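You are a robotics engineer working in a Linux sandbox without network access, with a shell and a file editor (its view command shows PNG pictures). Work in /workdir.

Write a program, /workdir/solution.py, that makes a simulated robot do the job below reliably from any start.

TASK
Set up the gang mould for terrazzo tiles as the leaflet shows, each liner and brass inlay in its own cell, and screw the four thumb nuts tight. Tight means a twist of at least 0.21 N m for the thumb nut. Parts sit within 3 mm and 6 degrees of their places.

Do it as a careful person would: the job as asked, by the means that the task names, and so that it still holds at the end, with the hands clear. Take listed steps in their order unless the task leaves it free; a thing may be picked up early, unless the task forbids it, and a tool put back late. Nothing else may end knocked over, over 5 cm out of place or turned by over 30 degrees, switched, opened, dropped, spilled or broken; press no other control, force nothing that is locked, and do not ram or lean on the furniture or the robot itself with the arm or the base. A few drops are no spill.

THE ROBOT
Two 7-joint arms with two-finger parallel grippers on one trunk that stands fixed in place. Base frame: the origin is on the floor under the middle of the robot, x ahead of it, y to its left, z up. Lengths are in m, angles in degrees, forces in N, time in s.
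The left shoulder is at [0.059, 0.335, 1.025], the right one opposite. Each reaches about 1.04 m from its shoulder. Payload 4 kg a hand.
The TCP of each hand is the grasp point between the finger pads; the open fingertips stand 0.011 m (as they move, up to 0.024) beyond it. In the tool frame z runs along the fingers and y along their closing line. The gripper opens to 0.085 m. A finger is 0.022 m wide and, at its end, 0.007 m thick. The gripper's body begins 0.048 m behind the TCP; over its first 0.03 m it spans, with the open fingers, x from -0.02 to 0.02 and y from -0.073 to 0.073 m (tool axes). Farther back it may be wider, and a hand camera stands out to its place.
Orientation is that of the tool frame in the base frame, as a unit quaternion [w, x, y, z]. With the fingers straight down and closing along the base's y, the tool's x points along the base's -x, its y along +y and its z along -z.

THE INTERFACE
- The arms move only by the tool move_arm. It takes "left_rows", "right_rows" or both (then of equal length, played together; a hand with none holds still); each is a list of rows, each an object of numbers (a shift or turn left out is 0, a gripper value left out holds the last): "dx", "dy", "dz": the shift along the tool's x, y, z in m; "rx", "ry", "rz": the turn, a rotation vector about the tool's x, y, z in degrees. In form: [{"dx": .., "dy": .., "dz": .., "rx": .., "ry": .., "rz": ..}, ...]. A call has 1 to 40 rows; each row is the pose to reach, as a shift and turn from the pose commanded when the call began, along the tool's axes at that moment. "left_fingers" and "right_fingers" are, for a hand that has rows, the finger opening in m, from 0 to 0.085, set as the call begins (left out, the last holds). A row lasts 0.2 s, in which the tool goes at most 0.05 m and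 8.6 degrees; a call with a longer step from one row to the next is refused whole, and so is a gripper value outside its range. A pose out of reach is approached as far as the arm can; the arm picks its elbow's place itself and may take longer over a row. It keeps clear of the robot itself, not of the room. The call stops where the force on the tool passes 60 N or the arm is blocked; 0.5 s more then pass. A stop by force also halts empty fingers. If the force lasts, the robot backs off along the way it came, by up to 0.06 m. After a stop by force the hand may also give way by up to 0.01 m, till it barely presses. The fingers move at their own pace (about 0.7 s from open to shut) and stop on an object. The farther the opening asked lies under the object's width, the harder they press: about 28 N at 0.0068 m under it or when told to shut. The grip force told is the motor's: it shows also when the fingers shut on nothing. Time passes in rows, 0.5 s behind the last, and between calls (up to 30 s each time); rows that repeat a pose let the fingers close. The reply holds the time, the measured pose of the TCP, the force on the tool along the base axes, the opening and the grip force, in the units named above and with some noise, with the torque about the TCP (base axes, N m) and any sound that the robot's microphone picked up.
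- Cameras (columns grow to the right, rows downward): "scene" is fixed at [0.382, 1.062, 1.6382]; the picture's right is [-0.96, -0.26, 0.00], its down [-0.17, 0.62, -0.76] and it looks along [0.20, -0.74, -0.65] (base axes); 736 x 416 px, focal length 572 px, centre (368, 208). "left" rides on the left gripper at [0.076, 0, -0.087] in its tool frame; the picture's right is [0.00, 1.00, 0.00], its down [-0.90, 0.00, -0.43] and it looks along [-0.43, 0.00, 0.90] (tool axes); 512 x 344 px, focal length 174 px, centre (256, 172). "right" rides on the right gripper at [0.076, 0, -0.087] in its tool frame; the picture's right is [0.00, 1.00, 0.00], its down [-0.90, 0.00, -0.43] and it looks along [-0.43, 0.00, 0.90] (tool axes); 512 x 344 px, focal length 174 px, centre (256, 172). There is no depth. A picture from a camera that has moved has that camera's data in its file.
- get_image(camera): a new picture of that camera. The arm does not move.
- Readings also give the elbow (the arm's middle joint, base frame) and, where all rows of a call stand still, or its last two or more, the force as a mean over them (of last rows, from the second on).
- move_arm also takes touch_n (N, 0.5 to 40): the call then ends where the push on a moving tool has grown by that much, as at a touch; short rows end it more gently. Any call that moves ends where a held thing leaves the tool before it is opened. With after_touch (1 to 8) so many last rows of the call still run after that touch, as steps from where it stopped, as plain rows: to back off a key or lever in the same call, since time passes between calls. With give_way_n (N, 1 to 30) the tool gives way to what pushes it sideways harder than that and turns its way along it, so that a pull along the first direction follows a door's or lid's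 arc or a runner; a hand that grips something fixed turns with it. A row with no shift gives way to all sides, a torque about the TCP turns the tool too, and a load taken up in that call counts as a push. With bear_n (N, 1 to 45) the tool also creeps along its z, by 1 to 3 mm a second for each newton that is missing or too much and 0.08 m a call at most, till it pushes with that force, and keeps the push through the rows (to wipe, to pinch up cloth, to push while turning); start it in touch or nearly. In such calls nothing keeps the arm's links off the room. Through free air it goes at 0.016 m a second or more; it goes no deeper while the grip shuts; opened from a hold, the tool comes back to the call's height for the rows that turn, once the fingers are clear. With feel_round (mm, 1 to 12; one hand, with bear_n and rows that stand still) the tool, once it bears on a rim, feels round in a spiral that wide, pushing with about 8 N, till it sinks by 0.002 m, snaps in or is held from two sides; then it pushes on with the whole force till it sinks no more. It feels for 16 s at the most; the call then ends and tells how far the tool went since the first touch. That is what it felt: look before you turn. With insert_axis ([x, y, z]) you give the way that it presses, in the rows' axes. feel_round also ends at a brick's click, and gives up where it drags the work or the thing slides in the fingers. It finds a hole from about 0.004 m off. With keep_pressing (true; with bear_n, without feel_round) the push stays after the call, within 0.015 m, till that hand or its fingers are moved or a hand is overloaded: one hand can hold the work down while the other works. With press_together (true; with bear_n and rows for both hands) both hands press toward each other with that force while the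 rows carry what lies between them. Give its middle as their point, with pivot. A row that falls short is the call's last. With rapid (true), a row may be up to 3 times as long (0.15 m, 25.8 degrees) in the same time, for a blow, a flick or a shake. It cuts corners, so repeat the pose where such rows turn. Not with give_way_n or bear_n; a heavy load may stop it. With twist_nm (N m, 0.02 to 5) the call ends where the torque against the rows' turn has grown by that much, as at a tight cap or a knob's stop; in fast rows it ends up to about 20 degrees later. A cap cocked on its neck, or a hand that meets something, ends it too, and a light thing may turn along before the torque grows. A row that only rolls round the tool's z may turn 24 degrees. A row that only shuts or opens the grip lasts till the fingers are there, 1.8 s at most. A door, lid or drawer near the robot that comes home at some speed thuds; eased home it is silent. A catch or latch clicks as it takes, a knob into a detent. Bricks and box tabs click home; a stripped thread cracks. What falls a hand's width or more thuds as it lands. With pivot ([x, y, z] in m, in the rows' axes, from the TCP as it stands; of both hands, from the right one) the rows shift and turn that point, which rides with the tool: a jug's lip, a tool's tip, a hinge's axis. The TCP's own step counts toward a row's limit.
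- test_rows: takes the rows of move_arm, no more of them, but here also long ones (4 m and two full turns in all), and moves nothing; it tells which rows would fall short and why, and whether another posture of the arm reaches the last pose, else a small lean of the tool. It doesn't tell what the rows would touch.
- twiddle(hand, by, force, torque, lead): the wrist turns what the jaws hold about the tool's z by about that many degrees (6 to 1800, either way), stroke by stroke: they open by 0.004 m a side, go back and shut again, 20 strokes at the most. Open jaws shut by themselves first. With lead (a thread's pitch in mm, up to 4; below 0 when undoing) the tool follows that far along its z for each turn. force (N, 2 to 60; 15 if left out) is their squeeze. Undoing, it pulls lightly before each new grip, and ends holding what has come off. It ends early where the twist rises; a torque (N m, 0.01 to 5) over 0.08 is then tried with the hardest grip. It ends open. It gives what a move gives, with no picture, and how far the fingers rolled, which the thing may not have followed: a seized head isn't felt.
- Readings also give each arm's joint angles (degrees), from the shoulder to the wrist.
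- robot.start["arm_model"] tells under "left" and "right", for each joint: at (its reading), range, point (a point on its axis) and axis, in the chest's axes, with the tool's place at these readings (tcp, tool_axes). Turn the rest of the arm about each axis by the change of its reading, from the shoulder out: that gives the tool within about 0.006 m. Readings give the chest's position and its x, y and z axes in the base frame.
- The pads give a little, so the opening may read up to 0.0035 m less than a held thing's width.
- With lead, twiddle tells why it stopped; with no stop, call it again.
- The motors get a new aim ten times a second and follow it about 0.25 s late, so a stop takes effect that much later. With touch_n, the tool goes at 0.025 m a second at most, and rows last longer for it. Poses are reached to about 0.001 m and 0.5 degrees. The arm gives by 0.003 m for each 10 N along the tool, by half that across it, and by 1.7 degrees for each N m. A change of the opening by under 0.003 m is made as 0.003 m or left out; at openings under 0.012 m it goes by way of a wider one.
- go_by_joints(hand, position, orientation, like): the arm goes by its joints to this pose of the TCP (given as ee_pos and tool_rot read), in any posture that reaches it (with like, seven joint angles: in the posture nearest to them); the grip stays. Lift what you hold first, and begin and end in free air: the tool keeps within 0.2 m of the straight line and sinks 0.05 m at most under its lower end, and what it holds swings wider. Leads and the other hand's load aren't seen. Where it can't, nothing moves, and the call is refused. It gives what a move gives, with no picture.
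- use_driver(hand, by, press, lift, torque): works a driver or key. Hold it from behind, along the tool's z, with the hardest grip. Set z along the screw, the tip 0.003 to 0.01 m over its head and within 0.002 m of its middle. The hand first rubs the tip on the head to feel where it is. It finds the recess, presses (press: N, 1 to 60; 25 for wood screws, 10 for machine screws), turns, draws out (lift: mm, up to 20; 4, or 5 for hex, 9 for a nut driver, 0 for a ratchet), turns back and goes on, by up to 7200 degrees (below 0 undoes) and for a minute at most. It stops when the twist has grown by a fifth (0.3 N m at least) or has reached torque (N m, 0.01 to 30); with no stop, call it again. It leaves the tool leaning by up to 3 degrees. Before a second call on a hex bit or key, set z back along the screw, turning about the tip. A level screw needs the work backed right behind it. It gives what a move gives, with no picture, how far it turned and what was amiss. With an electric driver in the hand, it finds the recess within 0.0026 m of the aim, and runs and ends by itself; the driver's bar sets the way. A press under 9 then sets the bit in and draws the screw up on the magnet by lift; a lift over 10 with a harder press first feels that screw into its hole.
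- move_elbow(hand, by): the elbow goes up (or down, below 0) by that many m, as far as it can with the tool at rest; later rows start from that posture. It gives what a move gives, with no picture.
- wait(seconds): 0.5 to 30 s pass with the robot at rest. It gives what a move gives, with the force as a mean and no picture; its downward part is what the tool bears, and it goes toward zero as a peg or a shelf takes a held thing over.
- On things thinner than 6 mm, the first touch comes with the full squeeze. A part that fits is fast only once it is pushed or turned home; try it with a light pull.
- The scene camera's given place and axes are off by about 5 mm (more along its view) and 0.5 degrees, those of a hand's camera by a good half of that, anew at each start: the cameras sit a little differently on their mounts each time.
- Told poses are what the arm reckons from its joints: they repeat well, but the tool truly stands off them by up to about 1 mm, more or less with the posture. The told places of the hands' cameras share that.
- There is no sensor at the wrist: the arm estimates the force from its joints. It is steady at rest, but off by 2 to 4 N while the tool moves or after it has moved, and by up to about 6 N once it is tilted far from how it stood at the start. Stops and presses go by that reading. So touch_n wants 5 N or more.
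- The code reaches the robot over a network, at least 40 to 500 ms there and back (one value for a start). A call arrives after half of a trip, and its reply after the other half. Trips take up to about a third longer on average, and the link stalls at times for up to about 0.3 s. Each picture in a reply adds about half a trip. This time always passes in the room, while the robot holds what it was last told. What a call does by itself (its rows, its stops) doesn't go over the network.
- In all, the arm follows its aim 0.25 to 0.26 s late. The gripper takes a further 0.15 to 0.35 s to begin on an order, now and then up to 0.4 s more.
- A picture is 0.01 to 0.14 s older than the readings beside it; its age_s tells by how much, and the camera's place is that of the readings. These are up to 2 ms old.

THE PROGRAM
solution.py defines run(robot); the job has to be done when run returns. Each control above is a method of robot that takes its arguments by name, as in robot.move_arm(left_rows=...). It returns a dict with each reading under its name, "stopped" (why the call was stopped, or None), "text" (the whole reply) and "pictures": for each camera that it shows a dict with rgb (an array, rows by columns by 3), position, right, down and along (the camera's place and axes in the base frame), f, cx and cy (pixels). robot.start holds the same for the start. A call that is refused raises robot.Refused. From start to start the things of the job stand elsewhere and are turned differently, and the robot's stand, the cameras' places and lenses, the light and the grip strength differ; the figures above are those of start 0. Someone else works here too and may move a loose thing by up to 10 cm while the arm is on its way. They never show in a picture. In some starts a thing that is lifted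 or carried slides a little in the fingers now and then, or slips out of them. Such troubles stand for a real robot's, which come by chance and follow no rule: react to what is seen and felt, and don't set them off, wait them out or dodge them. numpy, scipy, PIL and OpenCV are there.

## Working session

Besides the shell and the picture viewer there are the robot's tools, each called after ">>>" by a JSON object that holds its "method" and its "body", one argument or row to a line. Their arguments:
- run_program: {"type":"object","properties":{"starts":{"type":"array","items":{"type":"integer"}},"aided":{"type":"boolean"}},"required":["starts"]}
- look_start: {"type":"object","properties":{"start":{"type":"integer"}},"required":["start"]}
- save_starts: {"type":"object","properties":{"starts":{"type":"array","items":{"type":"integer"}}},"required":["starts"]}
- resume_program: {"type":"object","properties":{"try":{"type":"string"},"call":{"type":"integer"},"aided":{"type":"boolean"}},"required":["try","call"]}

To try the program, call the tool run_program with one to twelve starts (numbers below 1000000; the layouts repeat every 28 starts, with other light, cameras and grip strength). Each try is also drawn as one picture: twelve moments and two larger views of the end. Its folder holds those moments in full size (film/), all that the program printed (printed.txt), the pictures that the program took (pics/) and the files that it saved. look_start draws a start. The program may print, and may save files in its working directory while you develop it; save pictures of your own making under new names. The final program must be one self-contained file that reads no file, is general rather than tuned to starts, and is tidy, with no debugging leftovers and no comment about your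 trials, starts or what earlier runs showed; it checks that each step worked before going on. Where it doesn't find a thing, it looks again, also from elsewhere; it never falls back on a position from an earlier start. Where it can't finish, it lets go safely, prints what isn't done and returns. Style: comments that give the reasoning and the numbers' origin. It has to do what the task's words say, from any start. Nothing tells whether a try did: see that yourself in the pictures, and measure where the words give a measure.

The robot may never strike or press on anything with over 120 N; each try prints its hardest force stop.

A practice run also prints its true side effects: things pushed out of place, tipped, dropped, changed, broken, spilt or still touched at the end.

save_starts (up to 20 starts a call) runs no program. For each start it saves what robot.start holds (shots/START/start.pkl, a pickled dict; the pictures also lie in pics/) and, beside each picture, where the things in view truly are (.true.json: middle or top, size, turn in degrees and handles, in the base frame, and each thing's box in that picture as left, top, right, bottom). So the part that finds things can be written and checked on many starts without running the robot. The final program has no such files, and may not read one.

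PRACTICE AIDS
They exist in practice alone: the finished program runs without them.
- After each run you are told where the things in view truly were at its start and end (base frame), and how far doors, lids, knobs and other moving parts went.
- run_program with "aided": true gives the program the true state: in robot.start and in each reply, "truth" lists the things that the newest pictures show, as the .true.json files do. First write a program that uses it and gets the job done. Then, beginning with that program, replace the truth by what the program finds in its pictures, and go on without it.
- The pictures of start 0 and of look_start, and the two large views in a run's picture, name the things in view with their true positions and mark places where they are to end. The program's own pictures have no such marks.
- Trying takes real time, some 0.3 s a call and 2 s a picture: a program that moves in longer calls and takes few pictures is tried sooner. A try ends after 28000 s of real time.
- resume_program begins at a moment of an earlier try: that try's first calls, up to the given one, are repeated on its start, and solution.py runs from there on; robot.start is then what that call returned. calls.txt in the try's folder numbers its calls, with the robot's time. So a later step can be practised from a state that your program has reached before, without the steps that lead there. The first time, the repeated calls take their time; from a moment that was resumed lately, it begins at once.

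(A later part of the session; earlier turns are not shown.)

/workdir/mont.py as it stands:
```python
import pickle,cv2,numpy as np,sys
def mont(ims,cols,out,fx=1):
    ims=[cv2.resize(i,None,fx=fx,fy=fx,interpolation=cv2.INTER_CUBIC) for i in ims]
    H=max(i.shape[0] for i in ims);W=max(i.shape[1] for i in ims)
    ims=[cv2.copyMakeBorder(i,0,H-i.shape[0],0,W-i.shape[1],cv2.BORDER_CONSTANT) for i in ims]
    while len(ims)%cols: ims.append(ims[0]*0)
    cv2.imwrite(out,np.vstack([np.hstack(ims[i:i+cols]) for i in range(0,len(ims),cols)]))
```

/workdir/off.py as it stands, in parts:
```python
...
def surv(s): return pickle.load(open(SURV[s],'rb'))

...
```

```bash
cd /workdir; cat src/20_models.py src/25_kinds.py
```

```text
# ---------------------------------------------------------------------------
# The hand
# ---------------------------------------------------------------------------

CAMERA = shift(0.076, 0.0, -0.087) @ turn(Y, -25.45) @ turn(Z, 90)   # in the tool frame
PAD = (22, 37.5)   # mm: width and length of a finger's pad


def tip_ahead(opening):
    """How far the fingertips stand beyond the TCP: they swing on 57.5 mm links."""
    sideways = 0.037 - (0.0854 - opening) / 2
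    return 0.011 + np.sqrt(0.0575 ** 2 - sideways ** 2) - 0.044


@functools.cache
def hand_at(opening):
    """The gripper and its camera in the tool frame, at an opening in whole mm."""
    tip, half = tip_ahead(opening * MM) / MM, opening / 2
    hand = Shape().lump(prism(rectangle(40, 76), -80, -52))
    for s in (-1, 1):
        hand.lump(prism(rectangle(22, 7, 0, s * (half + 3.5)), tip - PAD[1], tip))
        back = [(x, y, tip - z) for x in (-11, 11) for y, z in ((3, 13), (7.5, 13))]
        back += [(x, y, tip - z) for x in (-14, 14) for y, z in ((3, 38), (21, 34), (32, 50), (3, 52))]
        link = [(x, y, tip - z) for x in (-19.5, 19.5) for y, z in ((1, 44), (32, 48))]
        link += [(x, y - half, z) for x in (-19.5, 19.5)
                 for y, z in ((7, -78), (max(68, half + 32), -85))]
        for corners in (back, link):
            hand.lump([(x, s * (half + y), z) for x, y, z in corners])
    hand.in_view = list(hand.solids)
    hand.lump(prism(polygon(39, 12), -300, -82))
    return hand.lump(prism(rectangle(72, 46, 70, 0), -130, -76))


def hand_shape(opening):
    return hand_at(int(round(opening / MM)))


# ---------------------------------------------------------------------------
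# The parts. Sizes (mm) are measured in close pictures; every part's frame lies
# in the middle of its foot, with z up.
# ---------------------------------------------------------------------------

PLATE, SIDE, STRAP, LINER, BOSS, INLAY, NUT = 11, 28, 8, 9, 15, 19, 13.6   # heights
STUD_TOP, PIN_TOP = 55, 36.6
STUDS = [(x, y) for y in (-50.2, 50.2) for x in (-87.2, 87.2)]
PITCH = 58.1            # from cell to cell
PIN_Y, BOSS_Y = 24.2, -6
BAR = (256, 30)         # outline of the sides and the straps
CELLS = {"red": -1.5, "blue": -0.5, "green": 0.5, "yellow": 1.5}   # leaflet, pins away
FORMS = {"red": "round", "blue": "square", "yellow": "hexagon"}


def form(name, width, y=0.0):
    """The outline of a boss or an inlay, by its width across the flats."""
    corners, first = {"round": (24, 0), "square": (4, 45), "hexagon": (6, 30)}[name]
    return polygon(width / 2 / np.cos(np.pi / corners), corners, 0, y, first)


def base_shape():
    shape = Shape().block(rectangle(279, 149), 0, PLATE)
    for x, y in STUDS:
        shape.block(polygon(3.7, 12, x, y), PLATE, STUD_TOP, smooth=True)
    for cell in CELLS.values():
        shape.block(polygon(4, 12, cell * PITCH, PIN_Y), PLATE, PIN_TOP, smooth=True)
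    return shape


def side_shape():
    """The slots face +y."""
    corners = rectangle(*BAR)
    slots = [(slot * PITCH + x, y) for slot in (2, 1, 0, -1, -2)
             for x, y in ((4.3, 15), (4.3, 9.2), (-4.3, 9.2), (-4.3, 15))]
    outline = np.r_[corners[:3], slots, corners[3:]]
    shape = Shape().rim(outline, SIDE).rim(outline, 0, -Z).walls(outline, 0, SIDE)
    shape.solid(rectangle(BAR[0], 24.2, 0, -2.9), 0, SIDE)
    for low, high in ((-128, -120.5), (-111.9, -62.4), (-53.8, -4.3)):
        for s in (-1, 1):
            shape.solid(rectangle(high - low, BAR[1], s * (low + high) / 2), 0, SIDE)
    return shape.hole(8.6, -87.2, 0, SIDE).hole(8.6, 87.2, 0, SIDE)


def strap_shape():
    shape = Shape().block(rectangle(*BAR), 0, STRAP)
    return shape.hole(8.6, -87.2, 0, STRAP).hole(8.6, 87.2, 0, STRAP)


def liner_shape(colour):
    shape = Shape().block(rectangle(48.3, 68.3), 0, LINER).hole(8.6, 0, PIN_Y, LINER)
    if colour in FORMS:
        width = {"red": 29.3, "blue": 25.7, "yellow": 27.6}[colour]
        return shape.block(form(FORMS[colour], width, BOSS_Y), LINER, BOSS, colour == "red")
    for rib in range(6):
        shape.block(rectangle(44, 3.6, 0, rib * 8.1 - 29.4), LINER, 12)
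    return shape


def inlay_shape(name):
    outer, inner = {"round": (33.5, 29.4), "square": (30.5, 26.6), "hexagon": (32.3, 28.1)}[name]
    shape = Shape().block(form(name, outer), 0, INLAY, name == "round")
    return shape.rim(form(name, inner), INLAY, inward=True)


def divider_shape():
    return Shape().block(rectangle(79, 7.8), 0, 27.5).block(rectangle(33, 7.8), 27.5, 41)


def nut_shape():
    """A star of twelve teeth on a low hub."""
    teeth, gaps = polygon(15.7, 12), polygon(13.2, 12, first=15)
    star = np.stack([teeth, gaps], 1).reshape(-1, 2)
    shape = Shape().rim(star, NUT).rim(star, 2.7, -Z).hole(8.8, 0, 0, NUT)
    return shape.solid(gaps, 0, NUT)


class Kind:
    """A sort of part: its model, colour and count, and the turn that leaves it looking the same."""

    def __init__(self, name, shape, colour, count, period):
        self.name, self.shape, self.colour, self.count, self.period = name, shape, colour, count, period
        self.corners = np.concatenate([solid.corners for solid in shape.solids])
        # Points scattered through the body: each must show the part's colour.
        scatter = np.random.default_rng(0).uniform(self.corners.min(0), self.corners.max(0), (900, 3))
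        inside = np.min([solid.gap(scatter) for solid in shape.solids], 0) < -1.0 * MM
        self.body = scatter[inside][:40]
        self.size = np.ptp(self.corners, axis=0)
        self.middle = self.size * (0, 0, 0.5)
        self.rivals = [self]   # the kinds that only a close look tells from this one


BASE = Kind("base", base_shape(), "grey", 1, 360)
SIDES = Kind("slotted side", side_shape(), "white", 2, 360)
STRAPS = Kind("strap", strap_shape(), "grey", 2, 180)
DIVIDERS = Kind("divider", divider_shape(), "grey", 5, 180)
NUTS = Kind("thumb nut", nut_shape(), "dark", 4, 30)
LINERS = {colour: Kind(colour + " liner", liner_shape(colour), colour, 1, 360) for colour in CELLS}
INLAYS = {colour: Kind(name + " inlay", inlay_shape(name), "brass", 1,
                       {"round": 0, "square": 90, "hexagon": 60}[name])
          for colour, name in FORMS.items()}
for inlay in INLAYS.values():
    inlay.rivals = list(INLAYS.values())
```

```bash
cd /workdir; cat src/30_vision.py
```

```text
# ---------------------------------------------------------------------------
# Pictures, and fitting a model's edges to them
# ---------------------------------------------------------------------------

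# Colours are told apart relative to the bench's wood, which takes out the light and
# the camera's cast. Each is a box in (red over blue, green over both, brightness),
# all as logarithms; brass is the wall's colour or the dark inside of an inlay.
COLOURS = {
    "white": [((-0.6, -0.2, 0.18), (-0.16, 0.15, 9))],
    "grey": [((-0.7, -0.2, -1.7), (-0.17, 0.15, 0.15))],
    "dark": [((-0.7, -0.3, -9), (-0.15, 0.2, -0.42)), ((-0.7, -0.3, -9), (0.15, 0.2, -1.2))],
    "blue": [((-9, -0.3, -9), (-0.72, 0.2, 9))],
    "green": [((-9, 0.2, -9), (0.15, 9, 9))],
    "red": [((0.25, -9, -9), (9, -0.3, 9))],
    "yellow": [((0.5, 0.12, -0.6), (9, 9, 9))],
    "brass": [((0.42, -0.2, -9), (9, 9, -0.3)), ((-9, -9, -9), (9, 9, -1.9))],
}


class View:
    """One picture of a hand camera, with what is needed to measure in it."""

    def __init__(self, picture, lens, opening):
        self.rgb = np.ascontiguousarray(picture["rgb"], np.uint8)
        self.focal = picture["f"]
        self.centre = np.array([picture["cx"], picture["cy"]]) - 0.5  # pixel middles
        axes = np.column_stack([picture["right"], picture["down"], picture["along"]])
        self.told = shift(*picture["position"])
        self.told[:3, :3] = Rotation.from_matrix(axes).as_matrix()
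        self.tool = self.told @ inv(CAMERA)   # finer than the rounded quaternion
        self.lens, self.opening = lens, opening
        smooth = cv2.GaussianBlur(self.rgb.astype(np.float32), (0, 0), 0.6)
        self.slopes = np.concatenate([cv2.Sobel(smooth, cv2.CV_32F, i, 1 - i, scale=1 / 8)
                                      for i in (1, 0)], 2).astype(np.float16)
        # The hand's model is coarse, so its picture is grown by three pixels.
        hand = self.outline(hand_shape(opening).in_view, self.tool)
        self.free = cv2.dilate(hand, np.ones((7, 7))) == 0

    @property
    def camera(self):
        return self.told @ self.lens.mount

    @property
    def eye(self):
        return self.camera[:3, 3]

    def project(self, points):
        local = apply(inv(self.camera), points)
        return self.focal * local[..., :2] / np.maximum(local[..., 2:], 1e-3) + self.centre

    def on_level(self, pixels, z):
        """Where the sight lines through these pixels meet the height z."""
        flat_rays = (np.asarray(pixels, float) - self.centre) / self.focal
        rays = np.concatenate([flat_rays, np.ones_like(flat_rays[..., :1])], -1)
        rays = rays @ self.camera[:3, :3].T
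        return self.eye + rays * ((z - self.eye[2]) / np.minimum(rays[..., 2:], -1e-3))

    def pick(self, image, pixels, *layer):
        """The image's values at the nearest pixels; zero at and beyond its border."""
        column, row = np.moveaxis(pixels.round().astype(int), -1, 0)
        height, width = self.free.shape
        inside = (column > 2) & (row > 2) & (column < width - 3) & (row < height - 3)
        return image[(*layer, row * inside, column * inside)] * inside

    def outline(self, solids, pose):
        """A mask of the pixels that these solids cover."""
        mask = np.zeros(self.rgb.shape[:2], np.uint8)
        for solid in solids:
            corners = np.clip(self.project(apply(pose, solid.corners)), -5000, 5000)
            cv2.fillConvexPoly(mask, cv2.convexHull(corners.round().astype(np.int32)), 1)
        return mask

    def tones(self):
        red, green, blue = cv2.split(np.log(cv2.GaussianBlur(self.rgb, (0, 0), 0.7) + np.float32(8)))
        return cv2.merge([red - blue, green - (red + blue) / 2, (red + green + blue) / 3])

    def masks(self):
        tones = self.tones() - self.lens.wood
        return {name: sum(cv2.inRange(tones, *box) // 255 for box in boxes) > 0
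                for name, boxes in COLOURS.items()}

    def ridges(self):
        """For eight directions: how clear an edge runs within about a pixel, from 0 to 255."""
        slopes, layers = self.slopes.astype(np.float32), []
        grid = np.stack(np.meshgrid(*map(np.arange, self.free.shape[::-1])), -1).astype(np.float32)
        normals = polygon(1, 16)[:8].astype(np.float32)
        steep = [np.linalg.norm(slopes[..., :3] * x + slopes[..., 3:] * y, axis=-1) for x, y in normals]
        for i, across in enumerate(steep):
            ahead, behind = (cv2.remap(across, grid + s * normals[i], None, cv2.INTER_LINEAR)
                             for s in (1, -1))
            peak = (across >= np.maximum(ahead, behind)) & (across > 1.5 * steep[i - 4])
            clear = peak * (across > Matches.FAINT) * across / (across + Matches.CLEAR)
            layers.append(0.5 * cv2.dilate(clear, np.ones((3, 3))) + cv2.blur(clear, (3, 3)))
        return (np.clip(layers, 0, 1) * 255).astype(np.uint8) * self.free

    def hidden(self, points, things):
        """Which points lie off the picture, behind the hand or behind (shape, pose) things."""
        hidden, camera = ~self.pick(self.free, self.project(points)), self.eye
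        for shape, pose in things:
            back = inv(pose)
            eye, local = apply(back, camera), apply(back, points)
            rays, ways = unit(local - eye), shape.middles - eye
            near = (ways ** 2).sum(1) - (rays @ ways.T) ** 2 < shape.radii ** 2
            for i in np.flatnonzero(near.any(0)):
                some = near[:, i] & ~hidden
                # Shrunk a little, so that a solid does not hide its own edges.
                hidden[some] = shape.solids[i].hides(eye, local[some], -0.25 * MM)
        return hidden

    def edges_of(self, shape, pose, others=()):
        """The samples of a shape's edges that this picture should show."""
        samples = shape.samples
        sight = unit(apply(inv(pose), self.eye) - samples[:, :3])
        a, b = (samples[:, 6:9] * sight).sum(1), (samples[:, 9:12] * sight).sum(1)
        samples = samples[np.where(samples[:, 13] > 0, a * b < 0, np.maximum(a, b) > 0.03)]
        return samples[~self.hidden(apply(pose, samples[:, :3]), [(shape, pose), *others])]

    def lay(self, samples, pose):
        """Pixel, normal and length in pixels of edge samples."""
        pixels = self.project(apply(pose, samples[:, :3]))
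        ahead = self.project(apply(pose, samples[:, :3] + samples[:, 3:6] * samples[:, 12:13]))
        along = ahead - pixels
        return pixels, unit(along)[:, ::-1] * (1, -1), np.linalg.norm(along, axis=1)

    def contrast(self, pixels, normals):
        """The change of colour per pixel across an edge, and that along it."""
        low = np.clip(pixels.min((0, 1)).astype(int) - 2, 0, np.array(self.free.shape[::-1]) - 4)
        high = np.maximum(pixels.max((0, 1)).astype(int) + 4, low + 4)
        slopes = self.slopes[low[1]:high[1], low[0]:high[0]].astype(np.float32)
        where = (pixels - low).astype(np.float32)
        dx, dy = (cv2.remap(slopes[..., i:i + 3], where, None, cv2.INTER_CUBIC) for i in (0, 3))
        nx, ny = normals[..., :1], normals[..., 1:]
        across = np.linalg.norm(dx * nx + dy * ny, axis=-1)
        along = np.linalg.norm(dx * ny - dy * nx, axis=-1)
        return across, along


class Lens:
    """What is learnt about one camera: its true pose, seen from its told one, and its cast."""

    def __init__(self):
        self.mount, self.wood = np.eye(4), None

    def learn_wood(self, views):
        """Bare wood is the commonest warm, fairly bright tone in pictures of the bench."""
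        tones = np.concatenate([view.tones()[:170:3, 130:380:3].reshape(-1, 3) for view in views])
        warm = (tones[:, 0] > 0.12) & (tones[:, 0] < 0.8) & (np.abs(tones[:, 1]) < 0.15)
        bright = tones[:, 2] > np.percentile(tones[warm, 2], 15)
        self.wood = np.median(tones[warm & bright], 0)


class Matches:
    """The edges that a picture shows near a model's edges, up to three for each sample."""

    STEP = 0.5      # pixels between the points of a profile
    FAINT = 3.0     # grey levels per pixel: about what grain and wood figure give
    CLEAR = 10.0    # an edge of this contrast counts half

    def __init__(self, view, samples, pose, reach):
        self.view, self.samples = view, samples
        self.pixels, self.normals, length = view.lay(samples, pose)
        self.length = np.minimum(length, 3.0)
        offsets = np.arange(-reach - self.STEP, reach + 1.5 * self.STEP, self.STEP)
        normals = self.normals[:, None]
        across, along = view.contrast(self.pixels[:, None] + normals * offsets[:, None], normals)
        before, here, after = across[:, :-2], across[:, 1:-1], across[:, 2:]
        peak = (here > before) & (here >= after) & (here > self.FAINT)
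        peak &= here > 1.5 * along[:, 1:-1]
        where = offsets[1:-1] + self.STEP * 0.5 * (before - after) / np.minimum(
            before - 2 * here + after, -1e-6)
        strength = np.where(peak, here / (here + self.CLEAR), 0.0)
        best = np.argsort(-strength, axis=1)[:, :3]
        self.strength = np.take_along_axis(strength, best, 1)
        self.offset = np.take_along_axis(np.where(peak, where, 0.0), best, 1)

    def errors(self, pose, scale):
        """Points, their misses in pixels, and weights that fade out beyond the scale."""
        points = apply(pose, self.samples[:, :3])
        moved = ((self.view.project(points) - self.pixels) * self.normals).sum(1)
        miss = moved[:, None] - self.offset
        weight = self.strength * np.exp(-0.5 * (miss / scale) ** 2)
        rows, best = np.arange(len(miss)), weight.argmax(1)
        return points, miss[rows, best], weight[rows, best] * self.length

    def gradient(self, points):
        """How each miss changes as its point moves in the room."""
        local = apply(inv(self.view.camera), points)
        depth = local[:, 2:]
        outward = (self.normals * local[:, :2]).sum(1, keepdims=True) / depth
        return (np.c_[self.normals, -outward] * self.view.focal / depth) @ self.view.camera[:3, :3].T


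def lever(points, gradient, frame):
    """Change of the misses with a small step of the points in the given frame."""
    local, pull = apply(inv(frame), points), gradient @ frame[:3, :3]
    return np.c_[pull, np.cross(local, pull)]


def spread(x, y, z, rx, ry, rz):
    """Standard deviations of a pose along and about its own axes, from mm and degrees."""
    return np.array([x * MM, y * MM, z * MM, rx * DEG, ry * DEG, rz * DEG])


# Neighbouring samples of an edge err together, so a pixel of edge tells far less
# than its own scatter suggests; this weighs the picture against what is known.
PIXEL_NOISE = 1.0


class Fit:
    """A pose with the share of the model's visible edge length that the pictures confirm."""

    def __init__(self, pose, support=0.0, length=0.0):
        self.pose, self.support, self.length = pose, support, length


def fit_shape(shape, start, views, loose, others=(), reaches=(6, 3, 2), expected=None):
    """Fit a pose to the pictures, within the deviations `loose` of the expected one."""
    expected = start if expected is None else expected
    pose, matches = start, []
    for reach in reaches:
        seen = [(view, view.edges_of(shape, pose, others)) for view in views]
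        matches = [Matches(view, samples, pose, reach) for view, samples in seen if len(samples)]
        for scale in np.array([0.6, 0.45, 0.3, 0.3]) * reach:
            normal = np.diag(loose ** -2.0)
            pull = -to_step(inv(expected) @ pose) / loose ** 2
            for match in matches:
                points, miss, weight = match.errors(pose, scale)
                rate = lever(points, match.gradient(points), pose)
                weight = weight / max(PIXEL_NOISE, scale) ** 2
                normal = normal + rate.T @ (rate * weight[:, None])
                pull = pull - rate.T @ (miss * weight)
            pose = pose @ from_step(np.linalg.solve(normal, pull))
    length = sum(match.length.sum() for match in matches)
    support = sum(match.errors(pose, 0.7)[2].sum() for match in matches)
    return Fit(pose, support / max(length, 1.0), length)


def fit_mount(shape, pose, views, loose, reaches=(6, 4, 3, 2, 2)):
    """Fit a thing's pose together with the true place of the camera that took the views."""
    prior = np.r_[loose, spread(3, 3, 3, 0.4, 0.4, 0.4)] ** -2.0  # the mount's stated error
    expected, lens = pose, views[0].lens
    for reach in reaches:
        seen = [(view, view.edges_of(shape, pose)) for view in views]
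        matches = [Matches(view, samples, pose, reach) for view, samples in seen if len(samples)]
        for scale in np.array([0.6, 0.45, 0.3, 0.3]) * reach:
            normal = np.diag(prior)
            pull = -prior * np.r_[to_step(inv(expected) @ pose), to_step(lens.mount)]
            for match in matches:
                points, miss, weight = match.errors(pose, scale)
                gradient = match.gradient(points)
                rate = np.c_[lever(points, gradient, pose),
                             -lever(points, gradient, match.view.camera)]
                weight = weight / max(PIXEL_NOISE, scale) ** 2
                normal = normal + rate.T @ (rate * weight[:, None])
                pull = pull - rate.T @ (miss * weight)
            step = np.linalg.solve(normal, pull)
            pose, lens.mount = pose @ from_step(step[:6]), lens.mount @ from_step(step[6:])
    return pose
```

```bash
cd /workdir; cat src/35_find.py src/40_arms.py; cat dev/rec.py; cat dev/e5.py
```

```text
# ---------------------------------------------------------------------------
# Finding parts: colour says where to try, the edges say what lies there and how
# ---------------------------------------------------------------------------

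TABLE = 0.740                        # the bench's top
BOARD = TABLE + 9 * MM               # the boards on which the small parts are laid out
LEVELS = (TABLE, BOARD, BOARD + 8 * MM)   # the third is the rack's battens
BENCH = np.array([(0.47, -0.72), (0.95, 0.76)])   # the part of it that the hands can reach
CELL = 2 * MM                        # grid of the colour maps
FOUND = 0.22                         # least merit of a true find


def colour_map(colour, views, area, z):
    """For each place at height z, the share of the pictures that show this colour there."""
    xs, ys = (np.arange(low, high, CELL) for low, high in area.T)
    points = np.stack([*np.meshgrid(xs, ys), np.full((len(ys), len(xs)), z)], -1)
    hits, total = np.zeros((2, len(ys), len(xs)), np.float32)
    for view in views:
        pixels = view.project(points)
        # Near pictures count most: they are the sharpest and show the least sheen.
        weight = view.pick(view.free, pixels) / ((points - view.eye) ** 2).sum(-1) ** 3
        hits += weight * view.pick(view.masks[colour], pixels)
        total += weight
    return hits / np.maximum(total, 1.0), points


def footprint(kind, yaw):
    """A filter that answers 1 to a patch with the kind's outline and nothing around it."""
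    half = int(np.hypot(*kind.size[:2]) / 2 / CELL) + 6
    corners = apply(turn(Z, yaw), kind.corners)[:, :2] / CELL + half
    inside = np.zeros((2 * half + 1,) * 2, np.uint8)
    cv2.fillConvexPoly(inside, cv2.convexHull(corners.round().astype(np.int32)), 1)
    ring = cv2.dilate(inside, np.ones((11, 11))) - cv2.dilate(inside, np.ones((3, 3)))
    return (inside / inside.sum() - 0.7 * ring / ring.sum()).astype(np.float32)


def guesses(kind, views, area, count, taken=()):
    """Level poses at which the kind's colour fills its outline, best first."""
    oblong = kind.size[:2].max() > 1.3 * kind.size[:2].min()
    yaws = np.arange(0, 180, max(3.0, 0.6 / kind.size[:2].max())) if oblong else [0.0]
    top = PLATE * MM if kind is BASE else kind.size[2] * (1.0 if kind.size[0] > 0.2 else 0.7)
    levels = [TABLE] if kind is BASE else LEVELS[::2] if kind.size[0] > 0.2 else [BOARD]
    best = None
    for level in levels:
        seen, points = colour_map(kind.colour, views, area, level + top)
        for other, pose in taken:
            local = apply(inv(pose), points)[..., :2]
            seen[(np.abs(local) < other.size[:2] / 2 + 2 * MM).all(-1)] = 0
        for yaw in yaws:
            score = cv2.filter2D(seen, -1, footprint(kind, yaw), borderType=cv2.BORDER_CONSTANT)
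            layer = np.stack([score, np.full_like(score, yaw), np.full_like(score, level)], -1)
            best = layer if best is None else np.where(layer[..., :1] > best[..., :1], layer, best)
    poses = []
    while len(poses) < count and best[..., 0].max() > 0.25:
        at = np.unravel_index(best[..., 0].argmax(), seen.shape)
        poses.append(flat(*points[at][:2], best[at][2], best[at][1]))
        local = apply(inv(poses[-1]), points)[..., :2]
        best[(np.abs(local) < 0.7 * kind.size[:2] + 3 * MM).all(-1), 0] = 0
    return poses


def best_views(kind, pose, views, count):
    """The pictures that show the most of a part's edges."""
    lengths = [view.lay(view.edges_of(kind.shape, pose), pose)[2].sum() for view in views]
    return [views[i] for i in np.argsort(lengths)[::-1][:count] if lengths[i] > 0.2 * max(lengths)]


def merit(kind, fit, views):
    """Edge support, lowered where the part's outline is not filled by its colour."""
    shares = []
    for view in views:
        covered = (view.outline(kind.shape.solids, fit.pose) > 0) & view.free
        shares.append((view.masks[kind.colour][covered].sum(), covered.sum()))
    hits, total = np.sum(shares, 0)
    return fit.support * min(1.0, 0.2 + hits / max(total, 1))


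def attitudes(kind, guess):
    """The ways in which a part may lie at a guessed place: (pose, possible heights)."""
    long = kind.size[0] > 0.1
    if kind.period < 180:
        yaws = np.arange(0, max(kind.period, 1), 10)
    else:
        yaws = [flip + off * (1.5 if long else 4) for flip in range(0, kind.period, 180)
                for off in range(-2, 3)]
    levels = [TABLE] if kind is BASE else LEVELS[::2] if long else LEVELS[:2]
    middle = apply(guess, kind.middle)
    for yaw in yaws:
        level = flat(*middle[:2], 0, yaw_of(guess) + yaw)
        yield level, levels
        # A small part may lean, with its low edge on the bench and its foot on a board's edge.
        if kind.size[0] < 0.07:
            leans = (13,) if kind.size[0] > 0.04 else (19, 32)
            for axis, lean in itertools.product((X, -X, Y, -Y), leans):
                pose = shift(*middle[:2]) @ turn(axis, lean) @ shift(*-kind.middle) @ turn(Z, yaw_of(level))
                yield raised(pose, -apply(pose, kind.corners)[:, 2].min()), [TABLE]


def sweep(kind, pose, heights, views, others):
    """The best of all small shifts of a pose, by the edges and the colour under the model."""
    steps = np.arange(-9, 10, 1.5) * MM
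    offsets = np.array(list(itertools.product(steps, steps, heights)))
    edges, colour, lengths = 0.0, 0.0, 1e-6
    middle = raised(pose, np.mean(heights))
    for view in views:
        samples = view.edges_of(kind.shape, middle, others)
        pixels, normals, length = view.lay(samples, middle)
        if not len(samples):
            continue
        some = np.linspace(0, len(samples) - 1, 150 if kind.size[0] > 0.1 else 70).astype(int)
        layer = np.round(np.arctan2(normals[some, 1], normals[some, 0]) / np.pi * 8).astype(int) % 8
        points = np.r_[apply(pose, samples[some, :3]), apply(pose, kind.body)]
        pixels = view.project(points + offsets[:, None])
        edges += length.sum() * view.pick(view.ridges, pixels[:, :len(some)], layer).mean(1) / 255
        free = view.pick(view.free, pixels[:, len(some):])
        hits = view.pick(view.masks[kind.colour], pixels[:, len(some):]) * free
        colour += length.sum() * hits.sum(1) / np.maximum(free.sum(1), 1)
        lengths += length.sum()
    score = np.zeros(len(offsets)) + edges / lengths * (0.3 + colour / lengths)
    return score.max(), shift(*offsets[score.argmax()]) @ pose


def leeway(kind, pose, far=3.0):
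    """How freely a fit may move a part: one that lies flat stays flat and on its level."""
    tilt = 6 if tilt_of(pose) > 2 else 0.05
    return spread(far, far, 1.5, tilt, tilt, 2 * far if kind.period else 0.01)


def identify(kinds, guess, views, others):
    """The best of these kinds at a guessed place: its merit, the kind and its pose."""
    views = best_views(kinds[0], guess, views, 3)
    if not views:
        return 0.0, kinds[0], guess
    rough = [(*sweep(kind, pose, heights, views[:2], others), kind)
             for kind in kinds for pose, heights in attitudes(kind, guess)]
    rough.sort(key=lambda entry: -entry[0])
    level = [entry for entry in rough if tilt_of(entry[1]) < 1]
    leaning = [entry for entry in rough if tilt_of(entry[1]) > 1]
    fine = []
    for _, pose, kind in level[:4] + leaning[:3]:
        fit = fit_shape(kind.shape, pose, views, leeway(kind, pose), others, (3, 2, 1.5))
        # A leaning fit has more freedom to match by chance, so it has to be clearly better.
        doubt = 1.0 if tilt_of(pose) < 1 else 0.93 if tilt_of(fit.pose) > 10 else 0.0
        fine.append((merit(kind, fit, views) * doubt, kind, fit.pose))
    return max(fine, key=lambda entry: entry[0])


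# ---------------------------------------------------------------------------
# The arms
# ---------------------------------------------------------------------------

HANDS = ("left", "right")
SIGN = {"left": 1, "right": -1}
DOWN = turn(Y, 180)                      # fingers down, camera toward the robot
WRIST = 0.3095       # from the TCP back to the wrist's middle (arm model)
REACH = 0.731        # shoulder to wrist; upper arm and forearm in line give 0.736


def shoulder(hand):
    return np.array([0.06, 0.33 * SIGN[hand], 1.025])


def stretch(hand, tool):
    """Distance from the shoulder to the wrist for this tool pose."""
    return np.linalg.norm(tool[:3, 3] - WRIST * tool[:3, 2] - shoulder(hand))


def lean_and_twist(hand, tool):
    """A tool's orientation as a lean from the vertical and a twist about it, in degrees.

    The last joint ends near a twist of zero, so twists are counted from there:
    up to 360 for the left hand and down to -360 for the right one.
    """
    axis = np.cross(-Z, tool[:3, 2])
    lean = unit(axis) * np.arctan2(np.linalg.norm(axis), -tool[2, 2]) / DEG
    twist = yaw_of(turn(lean, -1) @ tool @ DOWN)
    return lean, SIGN[hand] * ((SIGN[hand] * twist + 30) % 360 - 30)


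def tool_pose(position, lean, twist):
    return shift(*position) @ turn(lean, 1) @ turn(Z, twist) @ DOWN


def within_reach(hand, tool):
    """The tool pose, drawn level toward the shoulder as far as its reach demands."""
    way = tool[:3, 3] - WRIST * tool[:3, 2] - shoulder(hand)
    level = np.linalg.norm(way[:2])
    excess = level - np.sqrt(max(REACH ** 2 - way[2] ** 2, 0.01))
    return shift(*(-way[:2] / level * excess)) @ tool if excess > 0 else tool


class Arm:
    """One arm with its gripper and camera."""

    def __init__(self, robot, hand, readings):
        self.robot, self.hand, self.readings = robot, hand, readings
        self.mount = np.eye(4)   # the camera's true pose, seen from its told one
        self.aim = self.pose     # the commanded pose, from which rows are counted

    @property
    def pose(self):
        w, x, y, z = self.readings[self.hand + "_tool_rot"]
        pose = shift(*self.readings[self.hand + "_ee_pos"])
        pose[:3, :3] = Rotation.from_quat([x, y, z, w]).as_matrix()
        return pose

    @property
    def opening(self):
        return self.readings[self.hand + "_gripper_width"]

    @property
    def force(self):
        mean = self.readings.get(self.hand + "_mean force")
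        return np.array(mean or self.readings[self.hand + "_force"])

    def note(self, reply):
        for hand in HANDS:
            self.readings.pop(hand + "_mean force", None)
        self.readings.update(reply)
        return reply

    def rows(self, poses):
        steps = [to_step(inv(self.aim) @ pose) * (1, 1, 1, 1 / DEG, 1 / DEG, 1 / DEG)
                 for pose in poses]
        return [dict(zip(("dx", "dy", "dz", "rx", "ry", "rz"), map(float, s))) for s in steps]

    def play(self, poses, fingers=None, free=True, **options):
        """Go through the poses, one a row; returns why the arm stopped early, if it did."""
        if fingers is not None:
            options[self.hand + "_fingers"] = float(np.clip(fingers, 0.0, 0.085))
        while poses:
            # A row's rotation vector must stay well under half a turn.
            count = next((i for i, pose in enumerate(poses[:40])
                          if apart(self.aim, pose)[1] > 170), min(len(poses), 40))
            batch, poses = poses[:count], poses[count:]
            options[self.hand + "_rows"] = self.rows(batch)
            reply = self.note(self.robot.move_arm(**options))
            self.aim = batch[-1]
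            if reply["stopped"]:
                self.aim = self.pose
                return reply["stopped"]
        if free:
            # The joints stick by some tenths of a degree, so one reading is a poor
            # guide to the commanded pose; a share of it keeps the two from drifting apart.
            miss = to_step(inv(self.aim) @ self.pose)
            self.aim = self.aim @ from_step(miss * (0.3 if np.abs(miss[:3]).max() < 2 * MM else 1))
        return None

    def path(self, start, goal, pace=0.04, swing=8.0):
        """Poses from start to goal, at most `pace` m and `swing` degrees apart."""
        ends = [(pose[:3, 3], *lean_and_twist(self.hand, pose)) for pose in (start, goal)]
        way, leaning, twisting = (b - a for a, b in zip(*ends))
        angle = np.hypot(np.linalg.norm(leaning), twisting)
        count = int(np.ceil(max(np.linalg.norm(way) / pace, angle / swing, 1e-3)))
        while True:
            poses = [within_reach(self.hand, tool_pose(*(a + (b - a) * (i + 1) / count
                                                         for a, b in zip(*ends))))
                     for i in range(count)]
            steps = np.array([apart(a, b) for a, b in zip([start] + poses, poses)])
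            if (steps.max(0) < (0.049, 8.5)).all() or count > 200:
                return poses
            count += 1

    def move(self, *goals, pace=0.04, **options):
        poses = []
        for start, goal in zip((self.aim,) + goals, goals):
            poses += self.path(poses[-1] if poses else start, goal, pace)
        return self.play(poses + poses[-1:], **options)

    def look(self):
        picture = self.robot.get_image(camera=self.hand)["pictures"][self.hand]
        view = View(picture, self.mount, None, self.opening)
        view.tool = view.told @ inv(CAMERA)   # finer than the rounded quaternion
        return view


import pickle, time
LOG=[]
_look=Arm.look
def look(self,tag=''):
    pic=self.robot.get_image(camera=self.hand)
    picture=pic["pictures"][self.hand]
    view = View(picture, self.mount, None, self.opening)
    view.tool = view.told @ inv(CAMERA)
    LOG.append(dict(tag=tag,cam=self.hand,pic=picture,mount=self.mount.copy(),opening=self.opening,truth=pic.get('truth'),t=self.readings['time_s']))
    return view
Arm.look=look
def savelog(): pickle.dump(LOG,open('log.pkl','wb'))
def state(a,tag=''):
    e=to_step(a.pose@inv(a.aim)); print(tag,a.hand[0],np.round(a.pose[:3,3]*1000,1),'e',np.round((a.pose[:3,3]-a.aim[:3,3])*1000,1),np.round(e[3:]/DEG,2),'F',np.round(a.force,1),'Tq',a.readings[a.hand+'_ft_torque'],'w',round(a.opening*1000,1),a.readings[a.hand+'_gripper_force'],'t',a.readings['time_s'],a.readings['stopped'] or '',[v for k,v in a.readings.items() if 'sound' in k or 'hear' in k] or '')
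def aimed(hand,point,twist,lean,dist,toward=None):
    """camera looks at the point from dist; wrist leans toward the shoulder"""
    d=unit(np.r_[(np.array(point)-shoulder(hand))[:2],0]) if toward is None else toward
    T=tool_pose((0,0,0),np.cross(d,Z)*lean,twist)
    C=T@CAMERA
    return shift(*(np.array(point)-C[:3,3]-unit(C[:3,2]-0.12*C[:3,1])*dist))@T
def run(robot):
    R=dict(robot.start); arms={h:Arm(robot,h,R) for h in HANDS}
    base=[t for t in robot.start['truth'] if t['name']=='gang mould base'][0]['centre']
    p=(base[0],base[1],0.76)
    def go(a,T,tag):
        a.move(T); a.look(tag); LOG[-1]['J']=a.readings[a.hand+'_joint angles']; LOG[-1]['T']=a.pose; LOG[-1]['aim']=T
    arms['right'].move(tool_pose((0.5,-0.5,0.95),np.zeros(3),-90))
    for h in HANDS:
        a=arms[h]; s=SIGN[h]
        for y in (0.52,0.40,0.28,0.16,0.04):
            go(a,tool_pose((0.67,s*(y+0.076),0.873),np.zeros(3),s*90),'survey')
        for tw,le,d in ((20,20,0.17),(160,30,0.17),(250,25,0.19)):
            T=aimed(h,p,s*tw,le,d); T[2,3]=max(T[2,3],0.835)
            go(a,T,'cal')
        a.move(tool_pose((0.5,s*0.5,0.95),np.zeros(3),s*170))
    savelog()
```

```bash
cd /workdir; cat off.py; cat t8.py; cat t11.py; cat t12.py; cat truth.py
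```

```text
import pickle,glob,sys
def lib(files=None):
    g={}
    for f in sorted(glob.glob('/workdir/src/*.py')):
        exec(compile(open(f).read(),f,'exec'),g)
    return g
globals().update(lib())
from mont import mont
def toolpose(st,h):
    q=st[h+'_tool_rot']; T=shift(*st[h+'_ee_pos']); T[:3,:3]=Rotation.from_quat([q[1],q[2],q[3],q[0]]).as_matrix(); return T
def oldview(l,mount=np.eye(4)):
    h=l['cam']; return View(l['pic'],mount,toolpose(l['state'],h),l['state'][h+'_gripper_width'])
def draw(view,things,fx=3,others=(),crop=None,hand=False,pad=15):
    im=cv2.resize(np.ascontiguousarray(view.rgb[...,::-1]),None,fx=fx,fy=fx,interpolation=cv2.INTER_CUBIC)
    allp=[]
    for i,(sh,po) in enumerate(things):
        s=view.edges_of(sh,po,[t for j,t in enumerate(things) if j!=i]+list(others))
        if not len(s): continue
        px=view.project(apply(po,s[:,:3])); allp.append(px)
        for u in (px+.5)*fx-.5: cv2.circle(im,(int(round(u[0]*16)),int(round(u[1]*16))),8 if fx<4 else 14,(255,0,255),-1,cv2.LINE_AA,4)
    if hand:
        for so in hand_shape(view.opening).in_view:
            px=view.project(apply(view.tool,so.corners)); hull=cv2.convexHull(np.clip((px+.5)*fx-.5,-5e3,5e3).astype(np.int32))
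            cv2.polylines(im,[hull],True,(0,255,0),1)
    if crop and allp:
        a=np.vstack(allp); lo=np.maximum(a.min(0)-pad,0)*fx; hi=(a.max(0)+pad)*fx
        im=im[int(lo[1]):int(hi[1]),int(lo[0]):int(hi[0])]
    return im
def pp(T): 
    return f"[{T[0,3]*1000:.2f} {T[1,3]*1000:.2f} {T[2,3]*1000:.2f}] yaw {yaw_of(T):.2f} tilt {tilt_of(T):.2f}"
def ps(T):
    s=to_step(T); return str(np.round(np.r_[s[:3]*1000,s[3:]/DEG],2))
def dimfit(make,d0,poses,viewsets,loose,others=(),mountfree=False,mount=np.eye(4),iters=(4,3,2,2,2),sig=2.0):
    """make(dims)->Shape with constant sample count is not guaranteed, so use per-iteration numeric derivative via nearest sample index"""
    from scipy.optimize import least_squares
    names=list(d0); d=np.array([d0[k] for k in names],float); dinit=d.copy(); poses=list(poses); exp=list(poses)
    for reach in iters:
        sh=make(dict(zip(names,d))); D=[]
        for k in range(len(d)):
            for e in (1e-3,-1e-3):
                dd=d.copy(); dd[k]+=e; s2=make(dict(zip(names,dd)))
                if len(s2.samples)==len(sh.samples): break
            D.append((s2.samples[:,:3]-sh.samples[:,:3])/e)
        D=np.stack(D,-1)
        sh.samples=np.c_[sh.samples,np.arange(len(sh.samples))]
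        n=len(d)+6*len(poses)+6; A=np.zeros((n,n)); b=np.zeros(n); tot=0;L=0;sq=0
        for i,(po,views) in enumerate(zip(poses,viewsets)):
            sl=slice(len(d)+6*i,len(d)+6*i+6); A[sl,sl]+=np.diag(loose**-2.); b[sl]-=to_step(inv(exp[i])@po)/loose**2
            for v in views:
                s=v.edges_of(sh,po,others)
                if not len(s): continue
                m=Matches(v,s,po,reach); pts,miss,w=m.errors(po,reach*0.35); g=m.gradient(pts)
                J=np.zeros((len(s),n)); J[:,:len(d)]=np.einsum('ni,nik->nk',g@po[:3,:3],D[s[:,14].astype(int)])
                J[:,sl]=lever(pts,g,po)
                if mountfree: J[:,-6:]=-lever(pts,g,v.camera)
                A+=J.T@(J*w[:,None]); b-=J.T@(miss*w); tot+=w.sum(); L+=m.length.sum(); sq+=(w*miss**2).sum()
        pm=spread(3,3,3,.4,.4,.4)**-2.; A[-6:,-6:]+=np.diag(pm)
        if mountfree: b[-6:]-=pm*to_step(mount)
        A[:len(d),:len(d)]+=np.eye(len(d))/sig**2; b[:len(d)]-=(d-dinit)/sig**2
        x=np.linalg.solve(A,b); d+=x[:len(d)]
        for i in range(len(poses)): poses[i]=poses[i]@from_step(x[len(d)+6*i:len(d)+6*i+6])
        if mountfree:
            mount=mount@from_step(x[-6:])
            for vs in viewsets:
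                for v in vs: v.lens.mount=mount
    sd=np.sqrt(np.diag(np.linalg.inv(A)))[:len(d)]
    print(' '.join(f'{k}={v:.2f}({s:.2f})' for k,v,s in zip(names,d,sd)),'| support %.2f rms %.2f'%(tot/L,np.sqrt(sq/tot)))
    return dict(zip(names,d)),poses,mount
def logview(l,lens=None):
    if lens is None: lens=Lens(); lens.mount=l['mount']; lens.wood=l.get('wood')
    v=View(l['pic'],lens,l['opening']); v.tag=l['tag']; v.cam=l['cam']; return v
def loadlog(n): return pickle.load(open(glob.glob(f'/workdir/runs/{n:03d}_*/log.pkl')[0],'rb'))

SURV={int(f.split('start')[1].split('/')[0]):f for f in sorted(glob.glob('/workdir/runs/00[89]_*/log.pkl'))}
def surv(s): return pickle.load(open(SURV[s],'rb'))

def survviews(s):
    le={h:Lens() for h in HANDS}; V=[logview(l,le[l['cam']]) for l in surv(s)]
    for h in HANDS: le[h].learn_wood([v for v in V if v.cam==h and v.tag=='survey'])
    return V
from off import *
from truth import truth
import time,sys
def cal(V):
    g=guesses(BASE,[v for v in V if v.tag=='survey'],BENCH,2)
    m,k,po=max((identify([BASE],p,V,()) for p in g),key=lambda e:e[0])
    for h in HANDS:
        vs=best_views(BASE,po,[v for v in V if v.cam==h],5)
        po=flat(po[0,3],po[1,3],TABLE,yaw_of(po))
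        p2=fit_mount(BASE.shape,po,vs,spread(5,5,0.3,0.05,0.05,2)); print('  ',h,pp(p2),ps(vs[0].lens.mount))
    return p2
for s in map(int,sys.argv[1:]):
    V=survviews(s); t0=time.time(); T=truth(s)
    b=cal(V); taken=[(BASE,b)]
    print(s,'base',[ (t['centre'],t['yaw']) for t in T if 'base' in t['name']],round(time.time()-t0,1))
    S=[v for v in V if v.tag=='survey']
    for kinds in ([SIDES],[STRAPS],*[[k] for k in LINERS.values()],[DIVIDERS],list(INLAYS.values()),[NUTS]):
        n=sum(k.count for k in kinds); t0=time.time(); out=[]
        R=[identify(kinds,g,S,[(k.shape,p) for k,p in taken if np.linalg.norm(p[:3,3]-g[:3,3])<0.2]) for g in guesses(kinds[0],S,BENCH,n+2,taken)]
        R.sort(key=lambda e:-e[0])
        for i,(m,k,p) in enumerate(R):
            if i>=n: out.append(f'[x {m:.2f}]'); continue
            taken.append((k,p)); c=apply(p,k.middle)
            tt=min(T,key=lambda t:np.linalg.norm(c-t['centre'])); e=(c-tt['centre'])*1000
            if np.linalg.norm(e)>15: out.append(f'{m:.2f} ?{np.round(c[2]*1000)} t{tilt_of(p):.0f}'); continue
            ey=wrap(yaw_of(p)-tt['yaw'],k.period or 1e-6)
            out.append(f"{m:.2f}"+(f" {k.name[:3]}!={tt['name']}" if k.name.split()[-1] not in tt['name'] or ('inlay' in k.name and k.name!=tt['name']) else '')+(f' e{np.round(e,1)} y{ey:.1f}' if abs(e).max()>2.5 or abs(ey)>2.5 else '')+(f" t{tilt_of(p):.0f}/{tt['tilt']}" if tt['tilt'] or tilt_of(p)>1 else ''))
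        print(f'  {kinds[0].name[:7]} {time.time()-t0:.1f}s:',' | '.join(out))
from off import *
def pads(d,opening=85.1):
    s=Shape(); tip=tip_ahead(opening*MM)/MM+d['tip']; h=opening/2+d['in']; o=opening/2+d['out']; n=d['near']; f=d['far']
    for k in (-1,1):
        s.edge((n,k*h,tip),(n,k*o,tip),X,Z)
        s.edge((n-1,k*h,tip),(f+1,k*h,tip),-k*Y,Z)
        s.edge((f,k*h,tip-1),(f,k*h,tip-36),-k*Y,-X)
        s.edge((n,k*o,tip),(n,k*o,tip-10),X,k*Y)
    return s
d0=dict(tip=0,out=7,near=11,far=-11,**{'in':0})
def fitpads(sh,views,reaches=(8,5,3,2,2)):
    lens=views[0].lens; prior=spread(2,2,2,.2,.2,.2)**-2.
    for reach in reaches:
        M=[Matches(v,sh.samples,v.tool,reach) for v in views]
        for scale in np.array([.6,.45,.3,.3])*reach:
            A=np.diag(prior); b=-prior*to_step(lens.mount)
            for m in M:
                p,miss,w=m.errors(m.view.tool,scale); J=-lever(p,m.gradient(p),m.view.camera); w=w/max(1,scale)**2/len(views)*4
                A=A+J.T@(J*w[:,None]); b=b-J.T@(miss*w)
            lens.mount=lens.mount@from_step(np.linalg.solve(A,b))
    R=np.array([m.errors(m.view.tool,.7)[1:] for m in M]); return (R[:,0]*R[:,1]).sum(0)/R[:,1].sum(0).clip(1e-3),R[:,1].mean(0)
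if __name__=='__main__':
    sh=pads(d0); allm=[];res=[];ims=[]
    for s in sorted(SURV):
        V=survviews(s)
        for h in HANDS:
            vs=[v for v in V if v.cam==h]; r,w=fitpads(sh,vs[:5]); m1=vs[0].lens.mount.copy(); vs[0].lens.mount=np.eye(4); fitpads(sh,vs[5:])
            print(s,h[0],ps(m1),ps(inv(m1)@vs[0].lens.mount),round(w.mean(),2)); allm.append(to_step(m1)); res.append(r)
            if s in(3,13):
                v=vs[5]; im=cv2.resize(((v.rgb[...,::-1]/255.)**.5*255).astype(np.uint8),None,fx=6,fy=6,interpolation=cv2.INTER_CUBIC)
                for u in (v.project(apply(v.tool,sh.samples[:,:3]))+.5)*6-.5: cv2.circle(im,(int(u[0]),int(u[1])),1,(255,0,255),-1)
                ims.append(np.hstack([im[185*6:275*6,145*6:210*6],im[185*6:275*6,302*6:367*6]]))
    A=np.array(allm)*[1e3,1e3,1e3,1/DEG,1/DEG,1/DEG]; print(A.mean(0).round(2),A.std(0).round(2)); print(np.mean(res,0).round(2))
    mont(ims,2,'v/a.png')
from off import *
from t11 import fitpads
def pads(d,opening=85.1):
    s=Shape(); tip=tip_ahead(opening*MM)/MM+d['tip']; h=opening/2+d['in']; o=opening/2+d['out']; n=d['near']; f=d['far']; m=opening/2+d['mid']
    for k in (-1,1):
        s.edge((n,k*(m+1),tip),(n,k*(o-1),tip),X,Z)
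        s.edge((8,k*h,tip+d['t2']),(-8,k*h,tip+d['t2']),-k*Y,Z)
        s.edge((f,k*h,tip-4),(f,k*h,tip-34),-k*Y,-X)
        s.edge((n,k*o,tip-1),(n,k*o,tip-35.5),X,k*Y)
        s.edge((n,k*m,tip-2),(n,k*m,tip-35),X,-k*Y)
    return s
if __name__=='__main__':
    d=dict(tip=-1.5,out=7.5,near=11,far=-11,mid=1.3,t2=0,**{'in':0}); names=['tip','out','far','mid','in']
    C=[]
    for s in sorted(SURV):
        V=survviews(s)
        for h in HANDS:
            vs=[v for v in V if v.cam==h][::2]; C.append(vs); vs[0].lens.mount=shift(z=-0.0)
    first=True
    for it in range(6):
        sh=pads(d)
        if first:
            from t11 import pads as p0,d0
            for vs in C: fitpads(p0(dict(d0,tip=-2.5)),vs)
            first=False
        D=[]
        for k in names:
            dd=dict(d); dd[k]+=1e-4; D.append((pads(dd).samples[:,:3]-sh.samples[:,:3])/1e-4)
        D=np.stack(D,-1); n=len(names); N=n+6*len(C); A=np.zeros((N,N)); b=np.zeros(N); A[:n,:n]=np.eye(n)/9; R=[]
        for i,vs in enumerate(C):
            sl=slice(n+6*i,n+6*i+6); pr=spread(1.6,1.6,2.9,.2,.2,.2)**-2.; A[sl,sl]+=np.diag(pr); b[sl]-=pr*to_step(vs[0].lens.mount)
            for v in vs:
                m=Matches(v,sh.samples,v.tool,3 if it<2 else 2); p,miss,w=m.errors(v.tool,1.2 if it<2 else .6); g=m.gradient(p); J=np.zeros((len(p),N))
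                J[:,:n]=np.einsum('ni,nik->nk',g@v.tool[:3,:3],D); J[:,sl]=-lever(p,g,v.camera); A+=J.T@(J*w[:,None]); b-=J.T@(miss*w); R.append((miss,w))
        x=np.linalg.solve(A,b)
        for k,dx in zip(names,x): d[k]+=dx
        for i,vs in enumerate(C): vs[0].lens.mount=vs[0].lens.mount@from_step(x[n+6*i:n+6*i+6])
        print({k:round(float(v),2) for k,v in d.items()},np.sqrt(np.diag(np.linalg.inv(A)))[:n].round(2))
    M=np.array([to_step(vs[0].lens.mount) for vs in C])*[1e3,1e3,1e3,1/DEG,1/DEG,1/DEG]; print(M.mean(0).round(2),M.std(0).round(2)); print(M[:8].round(2))
    R=np.array(R); print(((R[:,0]*R[:,1]).sum(0)/R[:,1].sum(0)).round(2)[:len(sh.samples)//2])
    ims=[]
    L=loadlog(7); le=C[0][0].lens
    for v,op in [(C[6][2],85.1),(C[15][3],85.1)]+[(logview(L[i],le),L[i]['opening']*1000) for i in (22,24)]:
        sh=pads(d,op); im=cv2.resize(((v.rgb[...,::-1]/255.)**.5*255).astype(np.uint8),None,fx=5,fy=5,interpolation=cv2.INTER_CUBIC)
        for u in (v.project(apply(v.tool,sh.samples[:,:3]))+.5)*5-.5: cv2.circle(im,(int(u[0]),int(u[1])),1,(255,0,255),-1)
        ims.append(im[180*5:275*5,150*5:362*5])
    mont(ims,2,'v/a.png',fx=.85)
import json,glob
def truth(s):
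    T={}
    for f in glob.glob(f'/workdir/shots/{s}/pics/*.true.json'):
        for t in json.load(open(f))['things']:
            T[(t['name'],tuple(t['centre']))]=t
    return [t for k,t in sorted(T.items())]
```

View /workdir/start0/pics/000_scene.png

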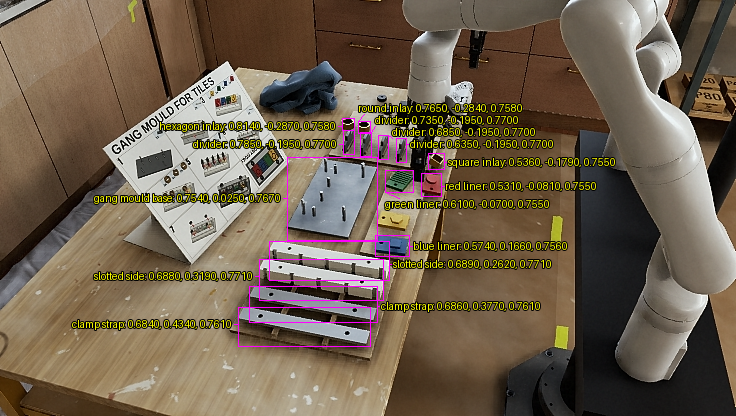

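```bash
cd /workdir; cat mont.py; ls runs; python3 -c "
from off import *
L=surv(3)
mont([l['pic']['rgb'][...,::-1].copy() for l in L[:5]+L[8:13]+L[5:7]],3,'v/a.png')
"
```

```text
import pickle,cv2,numpy as np,sys
def mont(ims,cols,out,fx=1):
    ims=[cv2.resize(i,None,fx=fx,fy=fx,interpolation=cv2.INTER_CUBIC) for i in ims]
    H=max(i.shape[0] for i in ims);W=max(i.shape[1] for i in ims)
    ims=[cv2.copyMakeBorder(i,0,H-i.shape[0],0,W-i.shape[1],cv2.BORDER_CONSTANT) for i in ims]
    while len(ims)%cols: ims.append(ims[0]*0)
    cv2.imwrite(out,np.vstack([np.hstack(ims[i:i+cols]) for i in range(0,len(ims),cols)]))
002_start1
004_start0
005_start0
006_start0
007_start0
008_start0
008_start1
008_start2
008_start3
009_start11
009_start13
009_start14
009_start19
009_start22
009_start24
009_start7
009_start8
```

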